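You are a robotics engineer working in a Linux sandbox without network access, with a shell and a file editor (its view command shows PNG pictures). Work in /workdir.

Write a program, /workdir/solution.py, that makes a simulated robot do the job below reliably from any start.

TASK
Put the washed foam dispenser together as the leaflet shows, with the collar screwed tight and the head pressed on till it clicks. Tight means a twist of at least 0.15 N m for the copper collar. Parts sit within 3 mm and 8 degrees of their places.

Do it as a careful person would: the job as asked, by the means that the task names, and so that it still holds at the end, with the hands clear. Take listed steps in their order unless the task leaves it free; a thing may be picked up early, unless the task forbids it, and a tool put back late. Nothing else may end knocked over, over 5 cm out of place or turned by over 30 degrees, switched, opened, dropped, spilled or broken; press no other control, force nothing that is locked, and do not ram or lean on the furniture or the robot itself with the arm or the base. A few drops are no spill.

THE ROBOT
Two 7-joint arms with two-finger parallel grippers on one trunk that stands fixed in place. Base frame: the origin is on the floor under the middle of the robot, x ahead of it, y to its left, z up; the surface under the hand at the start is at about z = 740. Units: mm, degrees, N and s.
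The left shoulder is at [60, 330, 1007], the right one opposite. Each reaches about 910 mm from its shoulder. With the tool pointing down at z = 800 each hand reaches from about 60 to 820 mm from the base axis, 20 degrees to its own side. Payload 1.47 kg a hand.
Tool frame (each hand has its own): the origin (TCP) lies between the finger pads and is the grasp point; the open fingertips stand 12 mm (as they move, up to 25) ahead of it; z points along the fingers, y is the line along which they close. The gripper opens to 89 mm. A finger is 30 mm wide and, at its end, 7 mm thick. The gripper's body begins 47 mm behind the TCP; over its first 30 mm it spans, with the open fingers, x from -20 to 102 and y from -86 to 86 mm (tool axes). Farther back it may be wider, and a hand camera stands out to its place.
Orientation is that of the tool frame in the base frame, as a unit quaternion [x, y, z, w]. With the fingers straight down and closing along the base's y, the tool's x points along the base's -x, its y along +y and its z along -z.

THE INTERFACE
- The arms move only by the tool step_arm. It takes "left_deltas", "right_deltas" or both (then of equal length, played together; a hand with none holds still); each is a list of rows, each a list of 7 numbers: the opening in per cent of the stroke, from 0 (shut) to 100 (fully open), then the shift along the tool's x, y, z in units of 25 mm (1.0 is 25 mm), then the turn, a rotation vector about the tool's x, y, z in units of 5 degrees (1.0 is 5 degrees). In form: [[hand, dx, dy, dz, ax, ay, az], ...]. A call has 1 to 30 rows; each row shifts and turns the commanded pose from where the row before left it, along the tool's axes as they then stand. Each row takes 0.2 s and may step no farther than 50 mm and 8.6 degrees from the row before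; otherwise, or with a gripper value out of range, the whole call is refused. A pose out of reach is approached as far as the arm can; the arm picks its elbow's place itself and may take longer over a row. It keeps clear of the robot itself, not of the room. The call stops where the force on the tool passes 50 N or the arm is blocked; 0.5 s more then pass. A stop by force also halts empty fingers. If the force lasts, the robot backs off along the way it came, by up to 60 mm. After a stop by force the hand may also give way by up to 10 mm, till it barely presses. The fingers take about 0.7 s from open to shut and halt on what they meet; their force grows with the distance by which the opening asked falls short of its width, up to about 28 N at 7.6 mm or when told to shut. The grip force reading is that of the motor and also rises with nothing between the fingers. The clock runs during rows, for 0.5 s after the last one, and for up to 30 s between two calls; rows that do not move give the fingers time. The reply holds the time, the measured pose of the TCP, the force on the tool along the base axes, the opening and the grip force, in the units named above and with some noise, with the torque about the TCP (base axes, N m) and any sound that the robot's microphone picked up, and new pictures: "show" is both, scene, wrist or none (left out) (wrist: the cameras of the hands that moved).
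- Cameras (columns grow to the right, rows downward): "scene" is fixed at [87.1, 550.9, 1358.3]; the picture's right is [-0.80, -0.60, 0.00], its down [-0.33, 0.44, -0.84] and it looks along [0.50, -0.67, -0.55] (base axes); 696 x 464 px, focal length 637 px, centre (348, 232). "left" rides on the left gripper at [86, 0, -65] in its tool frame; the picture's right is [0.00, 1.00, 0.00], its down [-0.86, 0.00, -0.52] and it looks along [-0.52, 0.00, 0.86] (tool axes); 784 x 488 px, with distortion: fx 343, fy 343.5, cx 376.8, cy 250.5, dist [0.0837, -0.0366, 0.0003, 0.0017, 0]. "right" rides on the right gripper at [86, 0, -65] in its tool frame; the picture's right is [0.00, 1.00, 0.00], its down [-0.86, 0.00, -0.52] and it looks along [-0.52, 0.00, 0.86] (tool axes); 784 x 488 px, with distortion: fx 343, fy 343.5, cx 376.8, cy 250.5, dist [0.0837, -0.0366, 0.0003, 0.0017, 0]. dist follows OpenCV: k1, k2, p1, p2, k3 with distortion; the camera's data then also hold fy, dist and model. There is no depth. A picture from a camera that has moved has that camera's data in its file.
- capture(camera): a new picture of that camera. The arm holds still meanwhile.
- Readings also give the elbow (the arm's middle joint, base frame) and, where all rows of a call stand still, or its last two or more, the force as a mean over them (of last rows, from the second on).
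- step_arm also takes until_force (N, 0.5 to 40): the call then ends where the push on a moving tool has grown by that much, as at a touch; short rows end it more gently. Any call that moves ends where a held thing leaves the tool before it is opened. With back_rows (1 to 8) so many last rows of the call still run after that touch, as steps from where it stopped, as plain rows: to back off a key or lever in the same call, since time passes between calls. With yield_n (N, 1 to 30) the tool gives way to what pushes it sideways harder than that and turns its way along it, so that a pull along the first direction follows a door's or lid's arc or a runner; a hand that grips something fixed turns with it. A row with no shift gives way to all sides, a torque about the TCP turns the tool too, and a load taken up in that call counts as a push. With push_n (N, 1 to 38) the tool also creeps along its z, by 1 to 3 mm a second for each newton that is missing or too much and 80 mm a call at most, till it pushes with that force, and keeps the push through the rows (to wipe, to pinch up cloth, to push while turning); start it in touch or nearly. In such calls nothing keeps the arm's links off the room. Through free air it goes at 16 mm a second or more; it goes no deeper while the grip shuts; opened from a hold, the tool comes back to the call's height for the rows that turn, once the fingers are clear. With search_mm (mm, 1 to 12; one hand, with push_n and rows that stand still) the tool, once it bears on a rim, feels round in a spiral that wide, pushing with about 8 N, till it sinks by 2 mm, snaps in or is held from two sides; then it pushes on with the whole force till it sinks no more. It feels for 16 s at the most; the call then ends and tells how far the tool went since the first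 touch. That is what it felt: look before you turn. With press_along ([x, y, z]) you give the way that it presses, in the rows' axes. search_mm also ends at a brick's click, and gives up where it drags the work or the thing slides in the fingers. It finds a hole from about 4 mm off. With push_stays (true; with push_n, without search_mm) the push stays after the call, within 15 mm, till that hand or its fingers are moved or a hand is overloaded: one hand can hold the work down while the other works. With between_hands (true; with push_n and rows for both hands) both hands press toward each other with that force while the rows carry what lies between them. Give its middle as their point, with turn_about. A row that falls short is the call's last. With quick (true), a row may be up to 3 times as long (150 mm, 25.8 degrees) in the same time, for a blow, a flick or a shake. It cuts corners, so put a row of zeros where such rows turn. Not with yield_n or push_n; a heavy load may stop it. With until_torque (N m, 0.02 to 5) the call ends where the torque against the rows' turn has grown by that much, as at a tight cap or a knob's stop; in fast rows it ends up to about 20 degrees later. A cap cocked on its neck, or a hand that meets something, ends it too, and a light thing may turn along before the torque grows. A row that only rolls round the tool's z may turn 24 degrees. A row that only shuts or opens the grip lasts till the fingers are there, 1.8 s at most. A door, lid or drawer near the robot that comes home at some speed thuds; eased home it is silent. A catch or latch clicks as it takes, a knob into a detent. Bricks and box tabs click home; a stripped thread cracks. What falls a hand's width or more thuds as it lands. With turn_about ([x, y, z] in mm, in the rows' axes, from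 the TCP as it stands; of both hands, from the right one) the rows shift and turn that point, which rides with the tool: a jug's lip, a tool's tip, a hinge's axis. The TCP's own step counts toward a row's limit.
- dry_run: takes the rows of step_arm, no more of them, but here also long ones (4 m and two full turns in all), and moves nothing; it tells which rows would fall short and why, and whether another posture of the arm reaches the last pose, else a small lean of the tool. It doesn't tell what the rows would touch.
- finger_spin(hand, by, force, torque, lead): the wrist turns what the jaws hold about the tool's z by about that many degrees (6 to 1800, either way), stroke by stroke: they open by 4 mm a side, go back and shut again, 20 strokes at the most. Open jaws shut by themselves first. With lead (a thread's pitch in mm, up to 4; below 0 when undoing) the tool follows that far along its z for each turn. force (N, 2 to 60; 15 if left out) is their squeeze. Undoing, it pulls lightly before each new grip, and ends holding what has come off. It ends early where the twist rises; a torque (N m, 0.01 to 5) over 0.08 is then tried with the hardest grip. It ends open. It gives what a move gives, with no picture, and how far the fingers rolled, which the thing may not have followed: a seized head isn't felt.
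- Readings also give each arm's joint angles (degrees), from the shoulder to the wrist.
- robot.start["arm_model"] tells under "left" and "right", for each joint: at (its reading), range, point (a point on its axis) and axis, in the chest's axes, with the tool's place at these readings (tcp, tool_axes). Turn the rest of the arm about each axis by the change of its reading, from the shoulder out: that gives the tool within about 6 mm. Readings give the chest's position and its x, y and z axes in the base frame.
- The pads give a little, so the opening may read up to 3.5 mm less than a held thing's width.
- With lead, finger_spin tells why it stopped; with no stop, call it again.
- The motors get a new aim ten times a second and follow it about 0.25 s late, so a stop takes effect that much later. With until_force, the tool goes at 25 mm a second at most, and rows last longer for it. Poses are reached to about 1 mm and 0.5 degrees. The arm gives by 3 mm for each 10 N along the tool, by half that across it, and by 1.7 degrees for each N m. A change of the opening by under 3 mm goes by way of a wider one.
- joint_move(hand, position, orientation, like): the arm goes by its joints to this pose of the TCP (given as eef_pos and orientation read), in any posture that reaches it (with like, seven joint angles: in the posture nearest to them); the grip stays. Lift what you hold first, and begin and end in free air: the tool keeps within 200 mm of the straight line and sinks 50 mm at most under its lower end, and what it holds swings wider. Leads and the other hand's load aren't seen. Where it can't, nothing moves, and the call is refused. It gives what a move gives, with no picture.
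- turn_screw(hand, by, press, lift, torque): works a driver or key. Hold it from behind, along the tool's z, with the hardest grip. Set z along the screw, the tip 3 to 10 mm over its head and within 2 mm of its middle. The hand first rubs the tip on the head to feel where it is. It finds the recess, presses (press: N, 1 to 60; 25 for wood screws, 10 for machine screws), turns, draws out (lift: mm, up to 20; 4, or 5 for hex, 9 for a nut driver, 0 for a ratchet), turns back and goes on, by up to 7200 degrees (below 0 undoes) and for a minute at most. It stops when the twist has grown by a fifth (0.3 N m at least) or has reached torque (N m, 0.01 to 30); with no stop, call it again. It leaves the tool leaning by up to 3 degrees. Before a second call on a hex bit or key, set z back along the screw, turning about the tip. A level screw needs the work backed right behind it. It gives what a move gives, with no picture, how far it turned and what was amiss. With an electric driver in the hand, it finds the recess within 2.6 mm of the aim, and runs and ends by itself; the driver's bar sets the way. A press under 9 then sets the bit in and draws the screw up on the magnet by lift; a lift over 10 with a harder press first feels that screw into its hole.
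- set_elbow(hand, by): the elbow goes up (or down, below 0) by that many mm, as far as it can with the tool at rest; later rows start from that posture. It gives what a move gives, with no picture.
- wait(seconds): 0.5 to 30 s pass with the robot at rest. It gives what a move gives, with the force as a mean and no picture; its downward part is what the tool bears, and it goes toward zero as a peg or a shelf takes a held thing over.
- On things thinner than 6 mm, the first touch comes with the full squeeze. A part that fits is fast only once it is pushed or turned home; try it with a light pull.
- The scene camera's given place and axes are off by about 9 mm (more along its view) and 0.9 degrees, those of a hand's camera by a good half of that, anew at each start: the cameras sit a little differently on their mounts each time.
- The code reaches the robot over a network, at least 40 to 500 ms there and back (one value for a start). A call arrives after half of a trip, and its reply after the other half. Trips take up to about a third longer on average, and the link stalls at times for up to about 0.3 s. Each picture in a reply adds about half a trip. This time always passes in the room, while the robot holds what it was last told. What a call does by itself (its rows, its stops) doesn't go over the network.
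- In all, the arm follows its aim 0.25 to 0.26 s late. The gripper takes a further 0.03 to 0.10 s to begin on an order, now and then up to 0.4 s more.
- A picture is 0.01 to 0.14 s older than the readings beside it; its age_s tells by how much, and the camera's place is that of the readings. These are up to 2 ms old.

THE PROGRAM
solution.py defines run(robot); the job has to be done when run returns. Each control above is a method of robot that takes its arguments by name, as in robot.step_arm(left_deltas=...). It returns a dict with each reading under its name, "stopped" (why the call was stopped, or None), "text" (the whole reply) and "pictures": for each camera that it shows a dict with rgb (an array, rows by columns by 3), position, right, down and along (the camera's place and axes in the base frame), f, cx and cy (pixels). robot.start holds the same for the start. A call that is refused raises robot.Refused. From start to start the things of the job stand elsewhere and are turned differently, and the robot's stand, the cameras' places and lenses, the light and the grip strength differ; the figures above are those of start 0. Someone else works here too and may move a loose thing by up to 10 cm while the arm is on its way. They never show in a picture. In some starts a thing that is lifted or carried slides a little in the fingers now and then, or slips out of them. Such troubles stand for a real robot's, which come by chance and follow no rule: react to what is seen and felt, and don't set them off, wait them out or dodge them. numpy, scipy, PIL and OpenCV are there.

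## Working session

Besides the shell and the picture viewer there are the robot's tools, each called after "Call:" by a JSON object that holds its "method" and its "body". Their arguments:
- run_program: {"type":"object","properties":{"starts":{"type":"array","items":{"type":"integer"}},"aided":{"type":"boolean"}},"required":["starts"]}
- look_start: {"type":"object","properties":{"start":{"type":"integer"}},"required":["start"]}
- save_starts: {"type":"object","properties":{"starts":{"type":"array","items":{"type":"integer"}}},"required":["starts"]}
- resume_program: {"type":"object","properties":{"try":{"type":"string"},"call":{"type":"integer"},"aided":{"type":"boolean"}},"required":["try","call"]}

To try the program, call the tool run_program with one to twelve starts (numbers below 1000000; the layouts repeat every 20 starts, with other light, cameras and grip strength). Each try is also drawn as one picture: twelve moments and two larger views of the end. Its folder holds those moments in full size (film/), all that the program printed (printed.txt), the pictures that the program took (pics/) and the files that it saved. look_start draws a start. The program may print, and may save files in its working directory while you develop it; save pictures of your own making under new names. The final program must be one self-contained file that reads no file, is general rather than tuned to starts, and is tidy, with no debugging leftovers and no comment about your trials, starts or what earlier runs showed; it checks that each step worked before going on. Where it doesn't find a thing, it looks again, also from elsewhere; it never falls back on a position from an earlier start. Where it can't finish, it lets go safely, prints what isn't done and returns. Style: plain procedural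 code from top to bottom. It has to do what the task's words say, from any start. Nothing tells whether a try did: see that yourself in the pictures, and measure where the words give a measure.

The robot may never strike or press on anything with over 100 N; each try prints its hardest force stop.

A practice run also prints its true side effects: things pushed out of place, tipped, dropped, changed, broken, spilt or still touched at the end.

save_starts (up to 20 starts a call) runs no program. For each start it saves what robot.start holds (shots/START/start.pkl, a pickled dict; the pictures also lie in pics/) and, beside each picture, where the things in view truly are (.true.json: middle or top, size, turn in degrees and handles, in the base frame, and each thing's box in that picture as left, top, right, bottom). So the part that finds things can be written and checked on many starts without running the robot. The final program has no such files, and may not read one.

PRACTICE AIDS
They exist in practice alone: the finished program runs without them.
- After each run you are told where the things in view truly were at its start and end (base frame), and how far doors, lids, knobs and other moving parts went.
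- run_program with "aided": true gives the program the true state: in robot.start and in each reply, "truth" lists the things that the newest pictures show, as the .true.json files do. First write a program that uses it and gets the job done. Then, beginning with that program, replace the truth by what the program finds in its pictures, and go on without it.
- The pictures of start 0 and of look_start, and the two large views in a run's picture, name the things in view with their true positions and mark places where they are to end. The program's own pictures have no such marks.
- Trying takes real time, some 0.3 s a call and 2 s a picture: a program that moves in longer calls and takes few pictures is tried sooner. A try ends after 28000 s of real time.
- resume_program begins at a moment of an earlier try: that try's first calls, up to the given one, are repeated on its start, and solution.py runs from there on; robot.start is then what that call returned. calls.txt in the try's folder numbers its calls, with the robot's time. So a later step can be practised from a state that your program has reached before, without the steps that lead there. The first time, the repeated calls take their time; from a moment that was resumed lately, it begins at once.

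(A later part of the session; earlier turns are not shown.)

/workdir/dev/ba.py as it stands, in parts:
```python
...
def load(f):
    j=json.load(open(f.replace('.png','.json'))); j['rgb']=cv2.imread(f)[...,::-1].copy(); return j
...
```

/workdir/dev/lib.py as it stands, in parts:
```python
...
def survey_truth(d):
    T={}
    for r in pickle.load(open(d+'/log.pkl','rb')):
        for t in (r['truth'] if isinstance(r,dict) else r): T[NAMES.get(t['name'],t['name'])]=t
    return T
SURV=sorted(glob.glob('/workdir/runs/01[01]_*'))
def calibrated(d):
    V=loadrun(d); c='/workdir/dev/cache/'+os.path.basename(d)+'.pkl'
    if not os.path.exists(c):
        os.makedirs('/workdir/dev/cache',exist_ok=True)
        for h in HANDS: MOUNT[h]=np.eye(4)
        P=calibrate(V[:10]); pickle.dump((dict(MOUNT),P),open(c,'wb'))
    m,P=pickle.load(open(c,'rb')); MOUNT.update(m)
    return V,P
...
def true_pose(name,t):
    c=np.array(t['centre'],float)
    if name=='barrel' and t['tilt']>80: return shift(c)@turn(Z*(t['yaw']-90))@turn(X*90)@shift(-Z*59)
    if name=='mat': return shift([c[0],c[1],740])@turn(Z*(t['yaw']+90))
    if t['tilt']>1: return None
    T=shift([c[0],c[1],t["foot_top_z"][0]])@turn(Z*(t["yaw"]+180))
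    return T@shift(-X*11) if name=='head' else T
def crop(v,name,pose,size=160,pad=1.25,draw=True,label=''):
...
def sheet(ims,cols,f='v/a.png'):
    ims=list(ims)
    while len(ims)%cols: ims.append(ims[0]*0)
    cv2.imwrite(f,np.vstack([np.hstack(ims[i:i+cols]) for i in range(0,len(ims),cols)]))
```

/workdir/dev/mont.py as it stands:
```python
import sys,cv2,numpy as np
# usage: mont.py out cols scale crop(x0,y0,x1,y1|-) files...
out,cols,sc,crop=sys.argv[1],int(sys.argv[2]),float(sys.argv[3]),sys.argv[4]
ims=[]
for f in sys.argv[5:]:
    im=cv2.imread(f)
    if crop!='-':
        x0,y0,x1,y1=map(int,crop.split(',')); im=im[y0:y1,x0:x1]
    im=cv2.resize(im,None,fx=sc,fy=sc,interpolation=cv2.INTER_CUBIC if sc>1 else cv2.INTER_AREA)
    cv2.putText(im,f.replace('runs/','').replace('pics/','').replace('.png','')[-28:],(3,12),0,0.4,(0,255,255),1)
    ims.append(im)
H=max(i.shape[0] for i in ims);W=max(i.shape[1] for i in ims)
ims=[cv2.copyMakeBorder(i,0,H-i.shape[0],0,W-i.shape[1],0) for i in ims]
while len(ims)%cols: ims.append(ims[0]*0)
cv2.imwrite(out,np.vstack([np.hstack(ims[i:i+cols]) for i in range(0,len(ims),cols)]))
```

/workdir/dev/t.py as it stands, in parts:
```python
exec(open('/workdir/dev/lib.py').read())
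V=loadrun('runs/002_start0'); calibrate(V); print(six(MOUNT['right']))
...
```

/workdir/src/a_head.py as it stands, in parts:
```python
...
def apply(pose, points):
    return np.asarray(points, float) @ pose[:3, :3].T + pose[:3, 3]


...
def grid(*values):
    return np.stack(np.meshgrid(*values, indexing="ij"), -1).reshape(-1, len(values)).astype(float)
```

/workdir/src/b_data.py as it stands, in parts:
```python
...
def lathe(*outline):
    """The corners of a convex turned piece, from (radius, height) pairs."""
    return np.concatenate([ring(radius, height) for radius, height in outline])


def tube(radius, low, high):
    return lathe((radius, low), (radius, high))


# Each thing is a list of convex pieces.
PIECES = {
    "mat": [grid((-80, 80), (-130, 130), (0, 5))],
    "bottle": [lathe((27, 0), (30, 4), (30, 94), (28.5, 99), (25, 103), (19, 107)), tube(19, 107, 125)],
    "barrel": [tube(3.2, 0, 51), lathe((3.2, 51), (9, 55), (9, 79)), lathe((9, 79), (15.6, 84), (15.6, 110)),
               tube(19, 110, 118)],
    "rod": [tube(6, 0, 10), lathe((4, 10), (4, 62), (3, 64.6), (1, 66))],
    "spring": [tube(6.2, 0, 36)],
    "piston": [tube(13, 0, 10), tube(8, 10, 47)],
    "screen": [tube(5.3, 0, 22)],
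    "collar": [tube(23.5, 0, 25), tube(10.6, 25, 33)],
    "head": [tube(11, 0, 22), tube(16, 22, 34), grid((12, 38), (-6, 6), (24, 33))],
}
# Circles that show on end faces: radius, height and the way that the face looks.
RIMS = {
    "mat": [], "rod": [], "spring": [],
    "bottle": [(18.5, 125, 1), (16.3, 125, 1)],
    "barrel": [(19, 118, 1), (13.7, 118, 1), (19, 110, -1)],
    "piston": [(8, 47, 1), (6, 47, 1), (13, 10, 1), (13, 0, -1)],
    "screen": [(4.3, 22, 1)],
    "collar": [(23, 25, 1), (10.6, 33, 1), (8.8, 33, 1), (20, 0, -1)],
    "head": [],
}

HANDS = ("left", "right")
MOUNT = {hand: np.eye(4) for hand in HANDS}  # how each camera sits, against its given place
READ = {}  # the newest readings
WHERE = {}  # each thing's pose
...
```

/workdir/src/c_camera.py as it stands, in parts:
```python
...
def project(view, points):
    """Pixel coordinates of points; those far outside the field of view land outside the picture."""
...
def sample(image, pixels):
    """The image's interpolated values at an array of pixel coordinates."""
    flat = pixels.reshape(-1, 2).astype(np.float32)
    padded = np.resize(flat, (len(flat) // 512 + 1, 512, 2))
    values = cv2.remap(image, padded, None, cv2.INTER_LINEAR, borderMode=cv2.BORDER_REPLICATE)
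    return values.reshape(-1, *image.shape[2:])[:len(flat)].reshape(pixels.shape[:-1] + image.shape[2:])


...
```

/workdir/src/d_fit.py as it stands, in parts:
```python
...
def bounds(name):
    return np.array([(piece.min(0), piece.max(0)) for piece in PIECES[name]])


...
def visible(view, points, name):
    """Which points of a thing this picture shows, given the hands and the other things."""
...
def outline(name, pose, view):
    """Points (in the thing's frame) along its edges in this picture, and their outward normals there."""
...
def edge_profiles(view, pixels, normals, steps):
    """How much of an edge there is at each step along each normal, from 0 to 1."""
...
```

View /workdir/v/a.png

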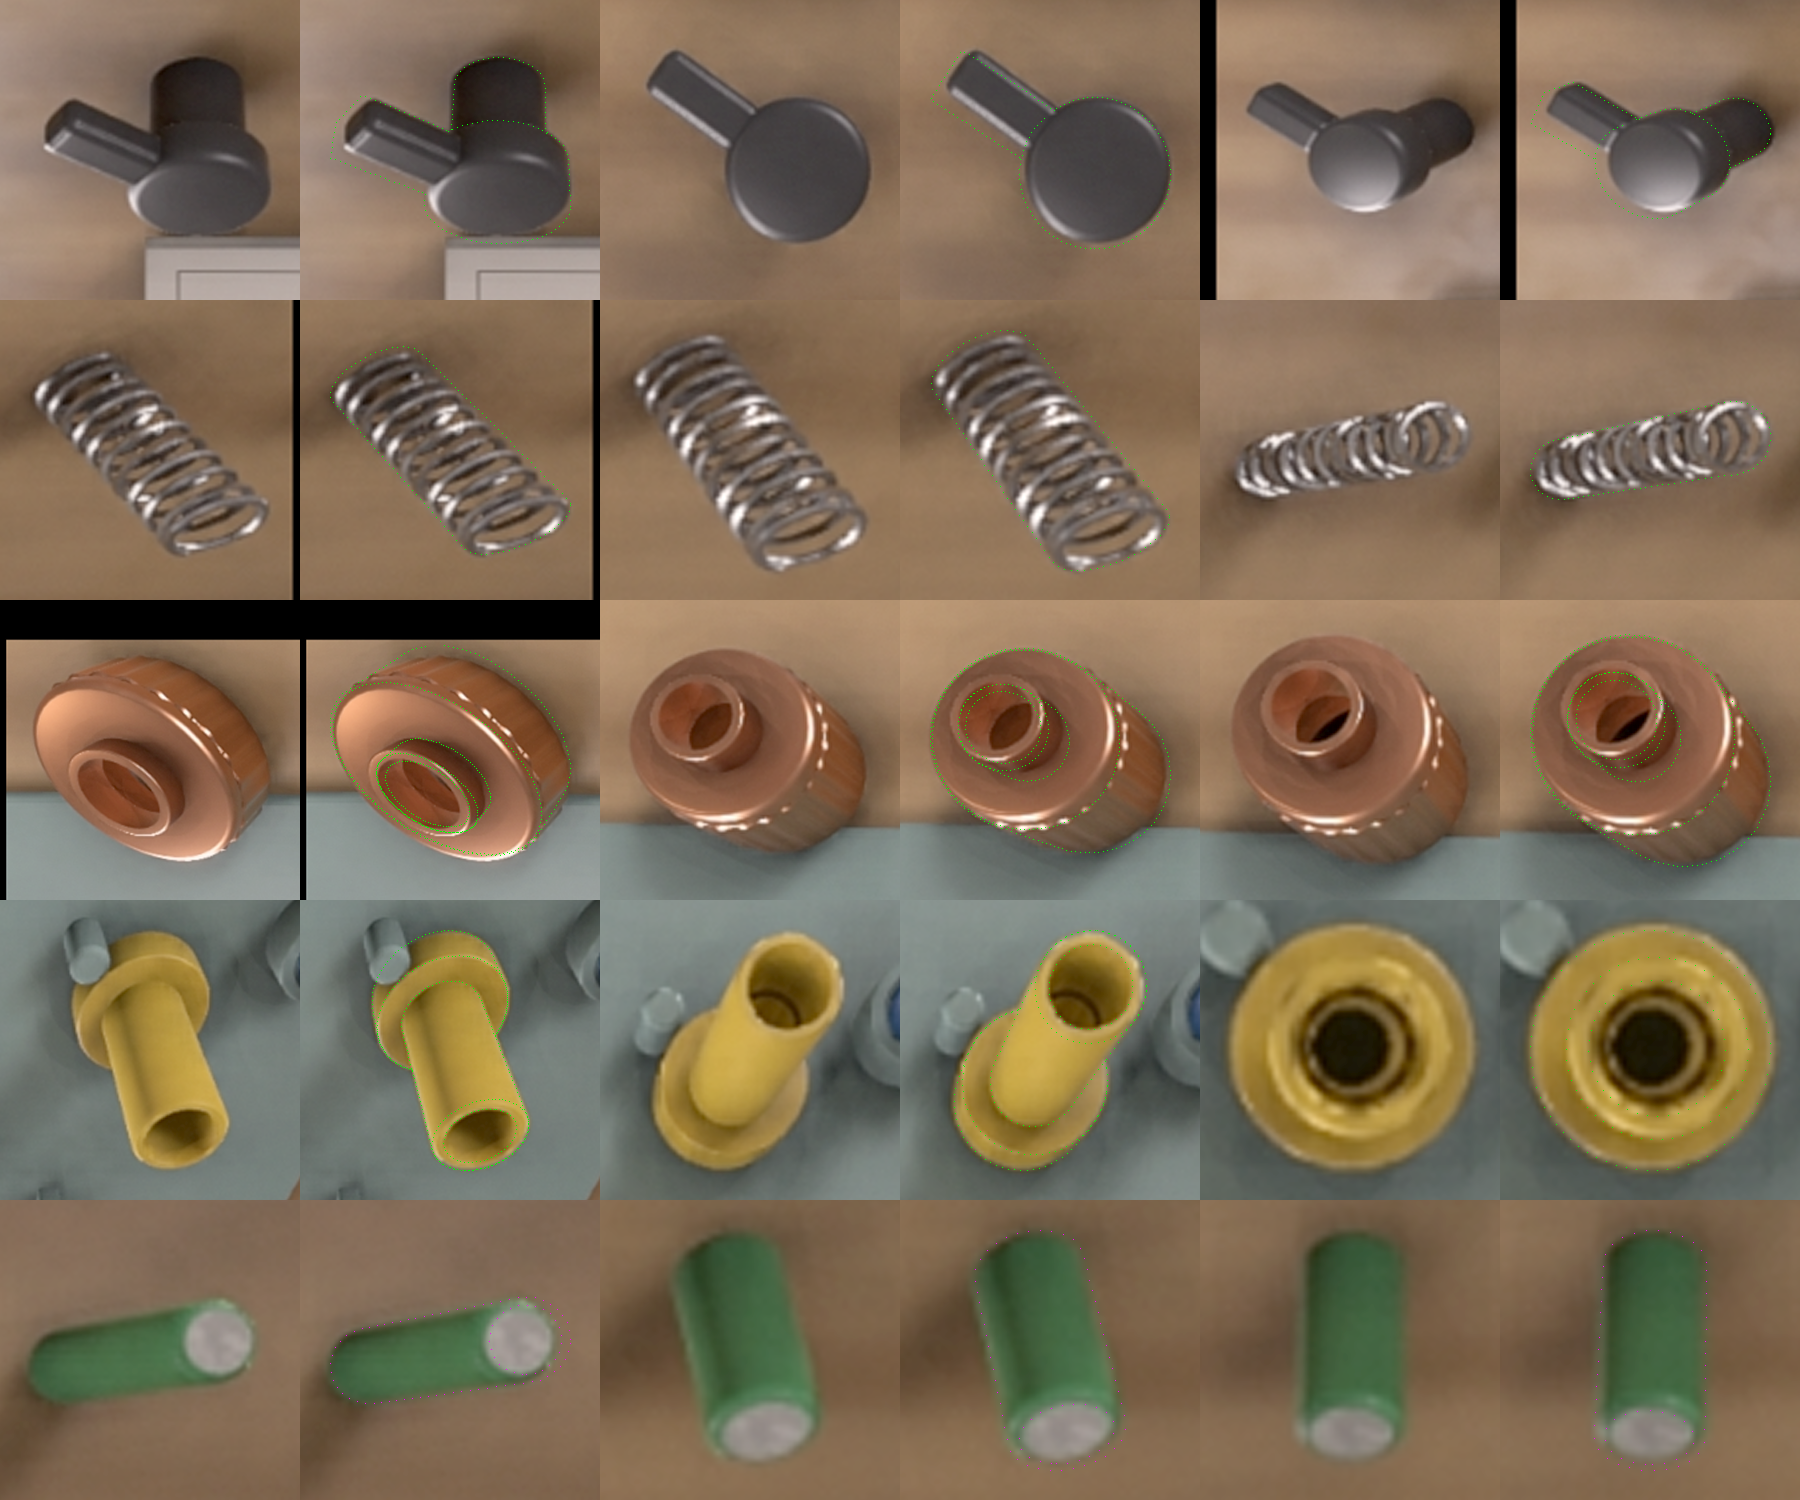

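```bash
cd /workdir && cat > dev/dims.py <<'E'
exec(open('/workdir/dev/lib.py').read())
M={
'head':([10.6,16,22,32,14.2,38,4.6,25,32],lambda p:([tube(p[0],0,p[2]),lathe((p[1],p[2]),(p[1],p[3]),(p[4],34)),grid((12,p[5]),(-p[6],p[6]),(p[7],p[8]))],[])),
'collar':([23.4,20,22.6,23.5,21,25,10.6,33,8.8],lambda p:([lathe((p[0],0),(p[0],p[1]),(p[2],p[3]),(p[4],p[5])),tube(p[6],p[5],p[7])],[(p[6],p[7],1),(p[8],p[7],1)])),
'bottle':([27,30,4,94,28.5,25,107,18.5,125,16.3,19.5],lambda p:([lathe((p[0],0),(p[1],p[2]),(p[1],p[3]),(p[4],99),(p[5],103),(19,p[6])),lathe((p[10],p[6]),(p[10],121),(p[7],p[8]))],[(p[7],p[8],1),(p[9],p[8],1)])),
'barrel':([3.2,51,9,55,79,15.6,84,110,19,13.7],lambda p:([tube(p[0],0,p[1]),lathe((p[0],p[1]),(p[2],p[3]),(p[2],p[4])),lathe((p[2],p[4]),(p[5],p[6]),(p[5],p[7])),tube(p[8],p[7],118)],[(p[8],118,1),(p[9],118,1),(p[8],p[7],-1)])),
'rod':([6,10,4,62,3,66],lambda p:([tube(p[0],0,p[1]),lathe((p[2],p[1]),(p[2],p[3]),(p[4],p[5]-1.4),(1,p[5]))],[])),
'piston':([13,10,8,47,6],lambda p:([tube(p[0],0,p[1]),tube(p[2],p[1],p[3])],[(p[2],p[3],1),(p[4],p[3],1),(p[0],p[1],1)])),
}
def score(n,D):
    tot=[]
    for V,m,W in D:
        MOUNT.update(m); WHERE.clear(); WHERE.update(W)
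        for v in V:
            p,nn=outline(n,W[n],v)
            if len(p): tot.append(edge_profiles(v,project(v,apply(W[n],p)),nn,np.arange(-4,4.1,.5))[:,7:10].mean(1))
    return np.concatenate(tot).mean()
for n in sys.argv[1:]:
    p=np.array(M[n][0],float); D=[]
    for d in ['/workdir/runs/002_start0']+SURV[::2]:
        V,_=calibrated(d); T=survey_truth(d if '002_' not in d else '/workdir/runs/011_start20')
        if n=='collar': T[n]['tilt']=0
        W={k:true_pose(k,T[k]) for k in PIECES if true_pose(k,T[k]) is not None}
        if n not in W: continue
        WHERE.clear(); V=sorted(V,key=lambda v:-len(outline(n,W[n],v)[0]))[:5]
        D.append((V,dict(MOUNT),W))
    for it,st in enumerate((1,1,.6,.6,.3,.3)):
        PIECES[n],RIMS[n]=M[n][1](p); dz=[]
        for V,m,W in D:
            MOUNT.update(m); WHERE.clear(); WHERE.update(W)
            W[n]=fit(n,W[n],V,np.array((2,2,3,7,7,5*(n=='head')))*st)[0]; dz.append(W[n][2,3])
        s=score(n,D)
        for i in range(len(p)):
            for sg in (1,-1):
                q=p.copy(); q[i]+=sg*st; PIECES[n],RIMS[n]=M[n][1](q); s2=score(n,D)
                if s2>s+2e-4: p,s=q,s2; break
        if it in(0,5): print(n,p,round(s,3),np.round(dz,1),flush=True)
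    PIECES[n],RIMS[n]=M[n][1](p); ims=[]
    for V,m,W in D[:3]:
        MOUNT.update(m); WHERE.clear(); WHERE.update(W); ims+=[crop(v,n,W[n],300,1.1) for v in V[:2]]
    sheet([(255*(i/255.)**.7).astype(np.uint8) for i in ims],6,'v/d_%s.png'%n)
E
export OMP_NUM_THREADS=1 OPENBLAS_NUM_THREADS=1; (python3 dev/dims.py head bottle rod & python3 dev/dims.py collar barrel piston; wait); python3 dev/mont.py v/a.png 1 1 - v/d_{head,collar,bottle,barrel,rod}.png
```

```text
head [10.6 15.  22.  33.  14.2 37.   4.6 25.  32. ] 0.654 [739.3 740.1 739.9 738.3 738.2 739.1 740.9 740.8 740.2]
collar [23.4 21.  22.6 23.5 21.  25.  10.6 33.   8.8] 0.524 [743.  740.6 745.2 740.  743.  744.8 741.7 743.3 740.8]
head [10.9 15.  22.3 32.7 13.6 37.3  4.6 25.  32. ] 0.676 [739.1 741.  739.4 739.3 739.8 739.2 740.8 741.2 740.5]
collar [23.4 22.3 22.9 23.5 21.6 25.  10.6 33.   8.2] 0.536 [743.2 740.5 745.6 740.3 743.3 745.4 741.3 743.7 740.9]
bottle [ 28.   30.    3.   94.   27.5  25.  107.   18.5 125.   17.3  19.5] 0.545 [740.8 741.1 741.8 740.3 741.  741.  740.9 741.5 741.3]
barrel [  3.2  52.    9.   55.   80.   15.6  85.  110.   19.   13.7] 0.642 [764.4 765.1 764.6 763.5 764.1 765.2 765.  765.9 765.4]
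barrel [  3.2  52.    9.   55.3  81.   15.9  86.  110.   19.6  12.7] 0.684 [764.6 765.5 765.  764.7 764.3 764.5 765.1 765.9 765.1]
bottle [ 29.3  30.    3.   93.7  27.8  24.  106.   18.5 125.3  17.6  19.5] 0.561 [740.6 740.9 742.3 740.7 741.6 741.  741.3 741.8 742. ]
piston [13. 10.  8. 47.  6.] 0.607 [744.5 740.4 740.7 745.1 740.2 740.3 740.7 740.4]
rod [ 6. 10.  4. 62.  3. 66.] 0.684 [745.4 744.3 745.7 746.8 745.9 744.8 744.9 747.1 746. ]
rod [ 6.  10.3  4.  63.   3.  66. ] 0.68 [745.1 744.  746.2 746.4 745.8 745.2 744.5 747.  745.8]
piston [13.  10.3  8.  46.7  5.7] 0.613 [744.5 741.2 740.9 745.4 740.4 740.9 740.4 740.5]
```

View /workdir/v/a.png

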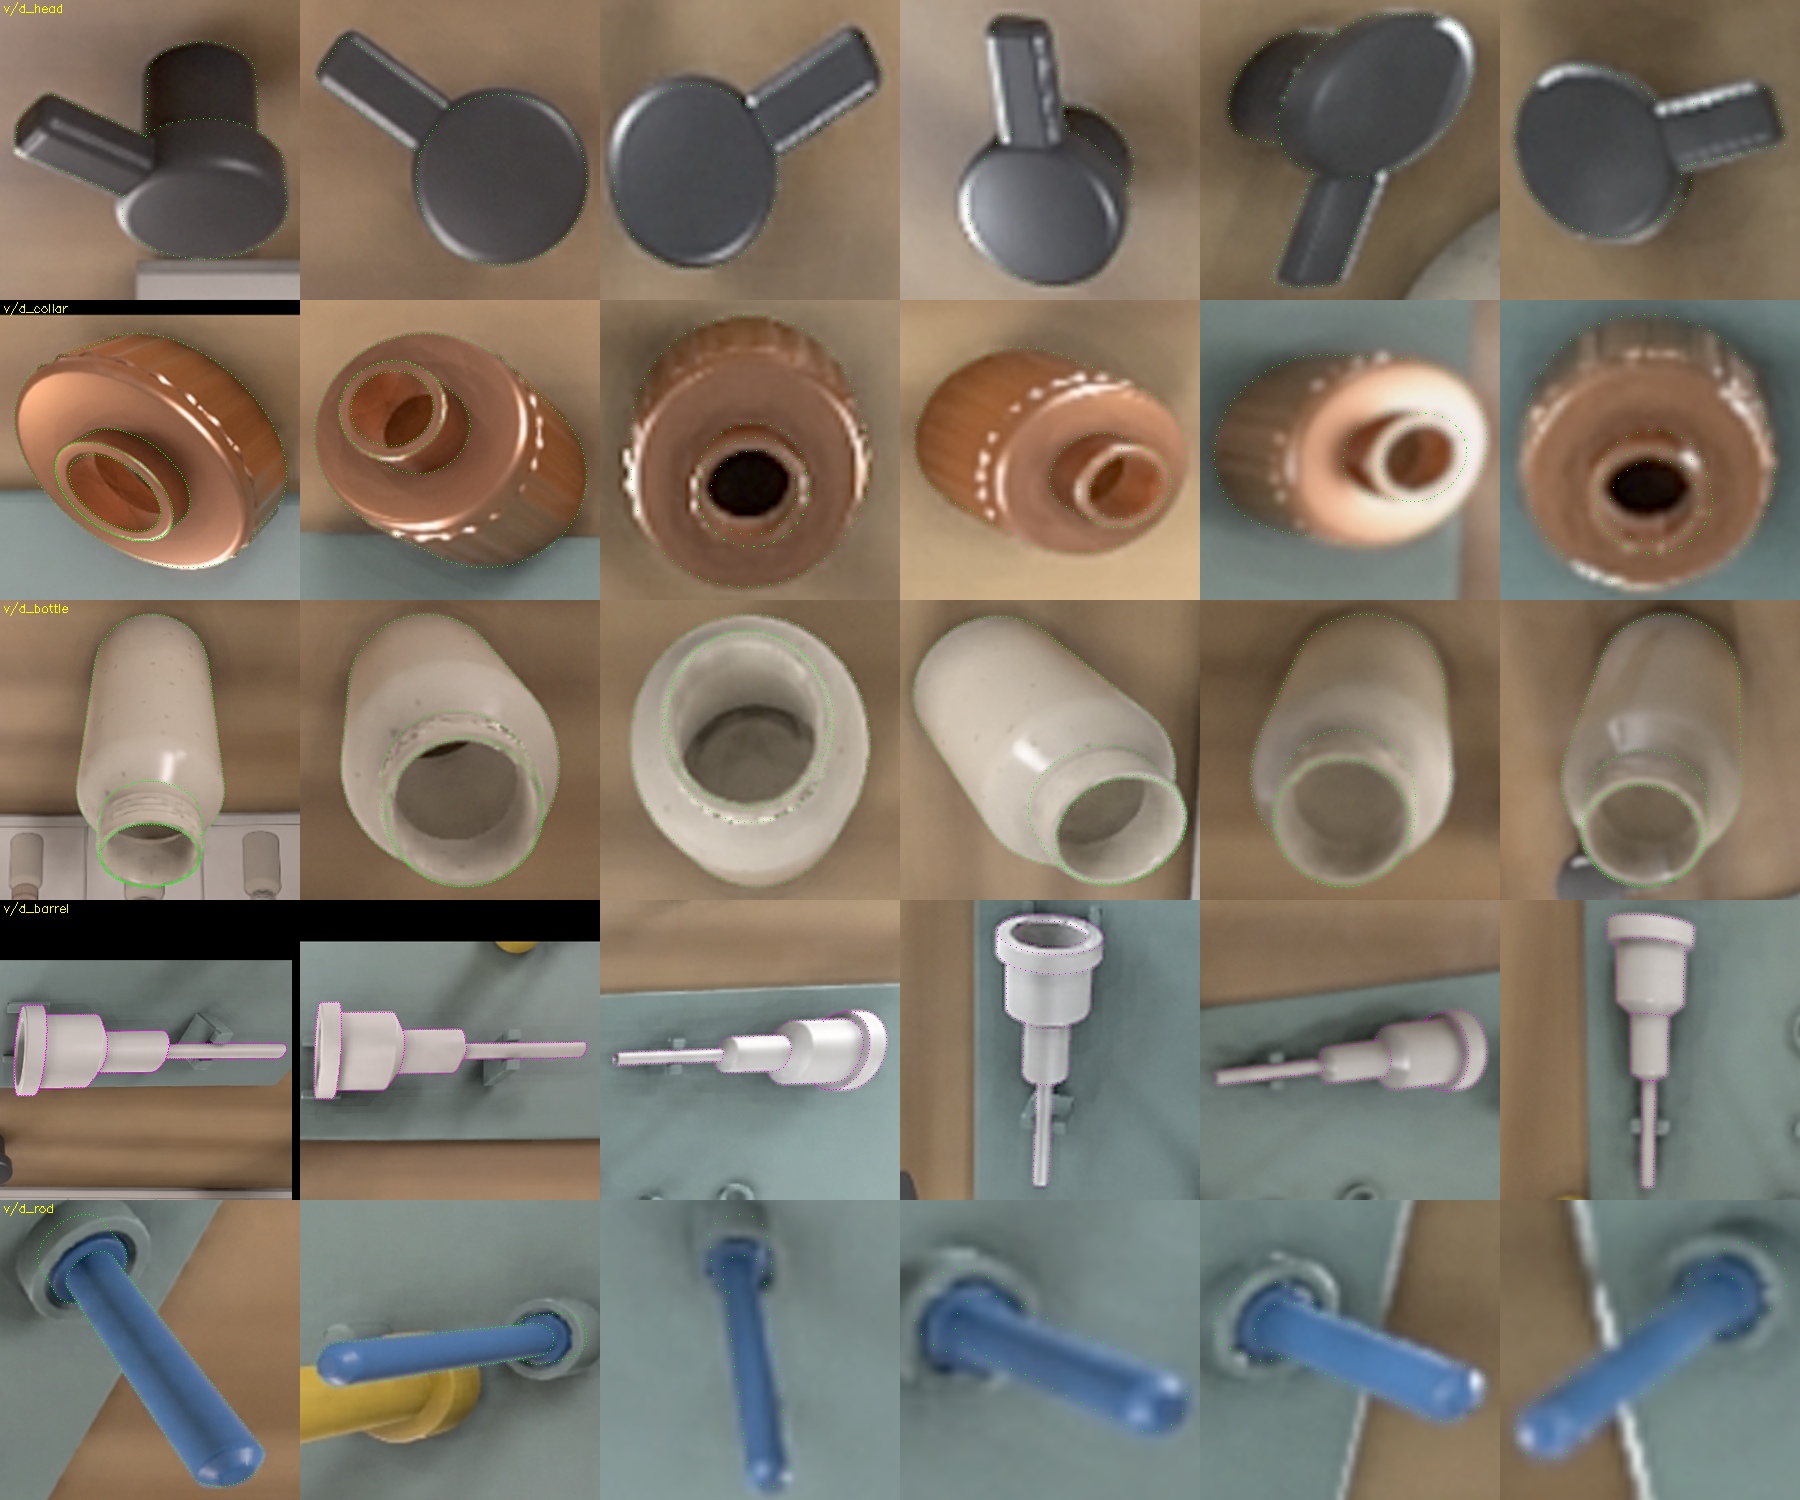

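```bash
cd /workdir && python3 - <<'E'
s=open('src/b_data.py').read()
a=s.index('PIECES = {'); b=s.index('HANDS =')
s=s[:a]+'''PIECES = {
    "mat": [grid((-80, 80), (-130, 130), (0, 5))],
    "bottle": [lathe((28.5, 0), (30, 3), (30, 94), (27.8, 99), (24.3, 103), (19, 106)),
               lathe((19.5, 106), (19.5, 121), (18.5, 125))],
    "barrel": [tube(3.2, 0, 52), lathe((3.2, 52), (9, 55.3), (9, 81)), lathe((9, 81), (15.8, 86), (15.8, 110)),
               tube(19.3, 110, 118)],
    "rod": [tube(6, 0, 10), lathe((4, 10), (4, 63), (3, 64.8), (1, 66))],
    "piston": [tube(13, 0, 10), tube(8, 10, 47)],
    "screen": [tube(5.3, 0, 22)],
    "collar": [lathe((23.4, 0), (23.4, 22), (22.9, 23.5), (21.6, 25)), tube(10.6, 25, 33)],
    "head": [tube(10.9, 0, 22.3), lathe((15, 22.3), (15, 32.7), (13.6, 34)), grid((12, 37.3), (-4.8, 4.8), (25, 32))],
    "spring": [tube(6.1, 0, 36)],
}
# Circles that show on end faces: radius, height and the way that the face looks.
RIMS = {
    "mat": [], "rod": [], "spring": [],
    "bottle": [(18.5, 125, 1), (17.2, 125, 1)],
    "barrel": [(19.3, 118, 1), (13.5, 118, 1), (19.3, 110, -1)],
    "piston": [(8, 47, 1), (6, 47, 1), (13, 10, 1), (13, 0, -1)],
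    "screen": [(4.3, 22, 1)],
    "collar": [(10.6, 33, 1), (8.5, 33, 1), (20, 0, -1)],
    "head": [],
}

'''+s[b:]
open('src/b_data.py','w').write(s)
E
cat > src/e_find.py <<'E'
# ------------------------------------------------------------------ finding things on the table


def tones(view):
    """Per pixel: lightness against the surroundings, redness, yellowness and fine contrast."""
    if "tones" not in view["maps"]:
        level = np.log(cv2.GaussianBlur(view["rgb"].astype(np.float32), None, 0.7) + 8)
        light, colour = level.mean(2), -np.diff(level, axis=2)
        wood = np.all(colour > (0.12, 0.2), axis=2)
        if wood.mean() > 0.05:
            colour += np.float32((0.33, 0.4)) - np.median(colour[wood], axis=0)
        fine = np.minimum(abs(light - cv2.medianBlur(light, 5)), 0.15)
        fine = cv2.GaussianBlur(fine, None, 2)
        view["maps"]["tones"] = np.dstack([light - cv2.blur(light, (121, 121)), colour, fine])
    return view["maps"]["tones"]


E
cat >> dev/lib.py <<'E'

def truth_all(d):
    """fitted poses started from the truth (cached)"""
    V,P=calibrated(d); c='/workdir/dev/cache/W_'+os.path.basename(d)+'.pkl'
    if not os.path.exists(c):
        T=survey_truth(d if '002_' not in d else '/workdir/runs/011_start20'); WHERE.clear(); W={}
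        for n in PIECES:
            t=dict(T[n])
            if t['tilt']<20: t['tilt']=0
            p=true_pose(n,t)
            if p is not None: W[n]=fit(n,p,V,(2,2,3,7,7,5*(n in('head','mat'))))[0] if n in('collar','piston','head') else fit(n,p,V,(1,1,1,1,1,0))[0]
        pickle.dump(W,open(c,'wb'))
    return V,P,pickle.load(open(c,'rb'))
E
cat > dev/t.py <<'E'
exec(open('/workdir/dev/lib.py').read())
from collections import defaultdict
A=defaultdict(list)
for d in SURV:
    V,P,W=truth_all(d); WHERE.clear(); WHERE.update(W)
    for v in V:
        g=tones(v); wood=(g[...,1]>.2)&(g[...,2]>.28)
        A['wood'].append(g[wood][::300])
        for n,p in WHERE.items():
            pts=np.concatenate([(lambda b:(b[0]+b[1])/2+(np.random.rand(30,3)-.5)*(b[1]-b[0])*[.5,.5,.8])(b) for b in bounds(n)]); pts=apply(p,pts)
            pts=pts[visible(v,pts,n)]
            if len(pts): A[n].append(sample(g,project(v,pts)))
im=np.full((900,1800,3),255,np.uint8)
col=dict(wood=(120,170,210),mat=(160,160,0),bottle=(200,0,200),barrel=(190,190,190),rod=(255,0,0),piston=(0,220,255),screen=(0,160,0),collar=(0,60,220),head=(0,0,0),spring=(255,150,100))
for n,a in A.items():
    a=np.concatenate(a); print(n.ljust(7),*np.percentile(a*[1,1,1,10],[3,15,50,85,97],axis=0).T)
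    for q in a[np.random.permutation(len(a))[:1500]]:
        cv2.circle(im,(int(380+q[1]*500),int(640-q[2]*450)),1,col[n],-1)
        if n in('wood','mat','bottle','barrel','head','spring'): cv2.circle(im,(int(1400+q[0]*300),int(880-q[3]*9000)),1,col[n],-1)
cv2.imwrite('v/a.png',cv2.resize(im,None,fx=.7,fy=.7,interpolation=cv2.INTER_AREA))
E
python3 dev/t.py
```

```text
wood    [-0.42 -0.14 -0.    0.13  0.35] [0.26 0.3  0.33 0.36 0.4 ] [0.3  0.35 0.4  0.43 0.47] [0.01 0.01 0.02 0.05 0.2 ]
mat     [-0.4  -0.15  0.02  0.1   0.23] [-0.13 -0.09 -0.08 -0.06 -0.03] [0.04 0.07 0.1  0.13 0.15] [0.01 0.01 0.02 0.08 0.47]
bottle  [-0.8  -0.49  0.1   0.49  0.71] [0.14 0.17 0.2  0.23 0.25] [0.15 0.19 0.24 0.31 0.35] [0.01 0.02 0.07 0.24 0.51]
barrel  [-0.21  0.25  0.5   0.67  0.83] [0.06 0.09 0.11 0.12 0.14] [0.04 0.07 0.09 0.12 0.15] [0.01 0.04 0.15 0.4  0.62]
rod     [-0.83 -0.56 -0.22  0.12  0.41] [-0.5  -0.44 -0.35 -0.22 -0.11] [-0.42 -0.37 -0.32 -0.22 -0.03] [0.07 0.16 0.38 0.64 0.84]
piston  [-1.07 -0.59 -0.12  0.22  0.54] [0.2  0.28 0.32 0.36 0.45] [0.71 0.96 1.14 1.26 1.46] [0.05 0.1  0.29 0.65 0.91]
screen  [-0.93 -0.67 -0.14  0.34  0.46] [-0.55 -0.49 -0.29  0.03  0.1 ] [0.11 0.18 0.48 0.59 0.66] [0.15 0.25 0.43 0.64 0.81]
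collar  [-2.22 -1.87 -0.69 -0.14  0.28] [0.28 0.43 0.57 0.76 0.88] [0.14 0.27 0.41 0.61 0.77] [0.11 0.24 0.57 0.9  1.06]
head    [-1.35 -0.82 -0.59 -0.35 -0.02] [0.07 0.1  0.11 0.14 0.23] [-0.02  0.02  0.06  0.09  0.19] [0.02 0.04 0.14 0.4  0.68]
spring  [-0.68 -0.35 -0.03  0.26  0.49] [0.04 0.1  0.14 0.19 0.25] [0.02 0.07 0.11 0.16 0.24] [0.41 0.54 0.76 0.94 1.05]
```

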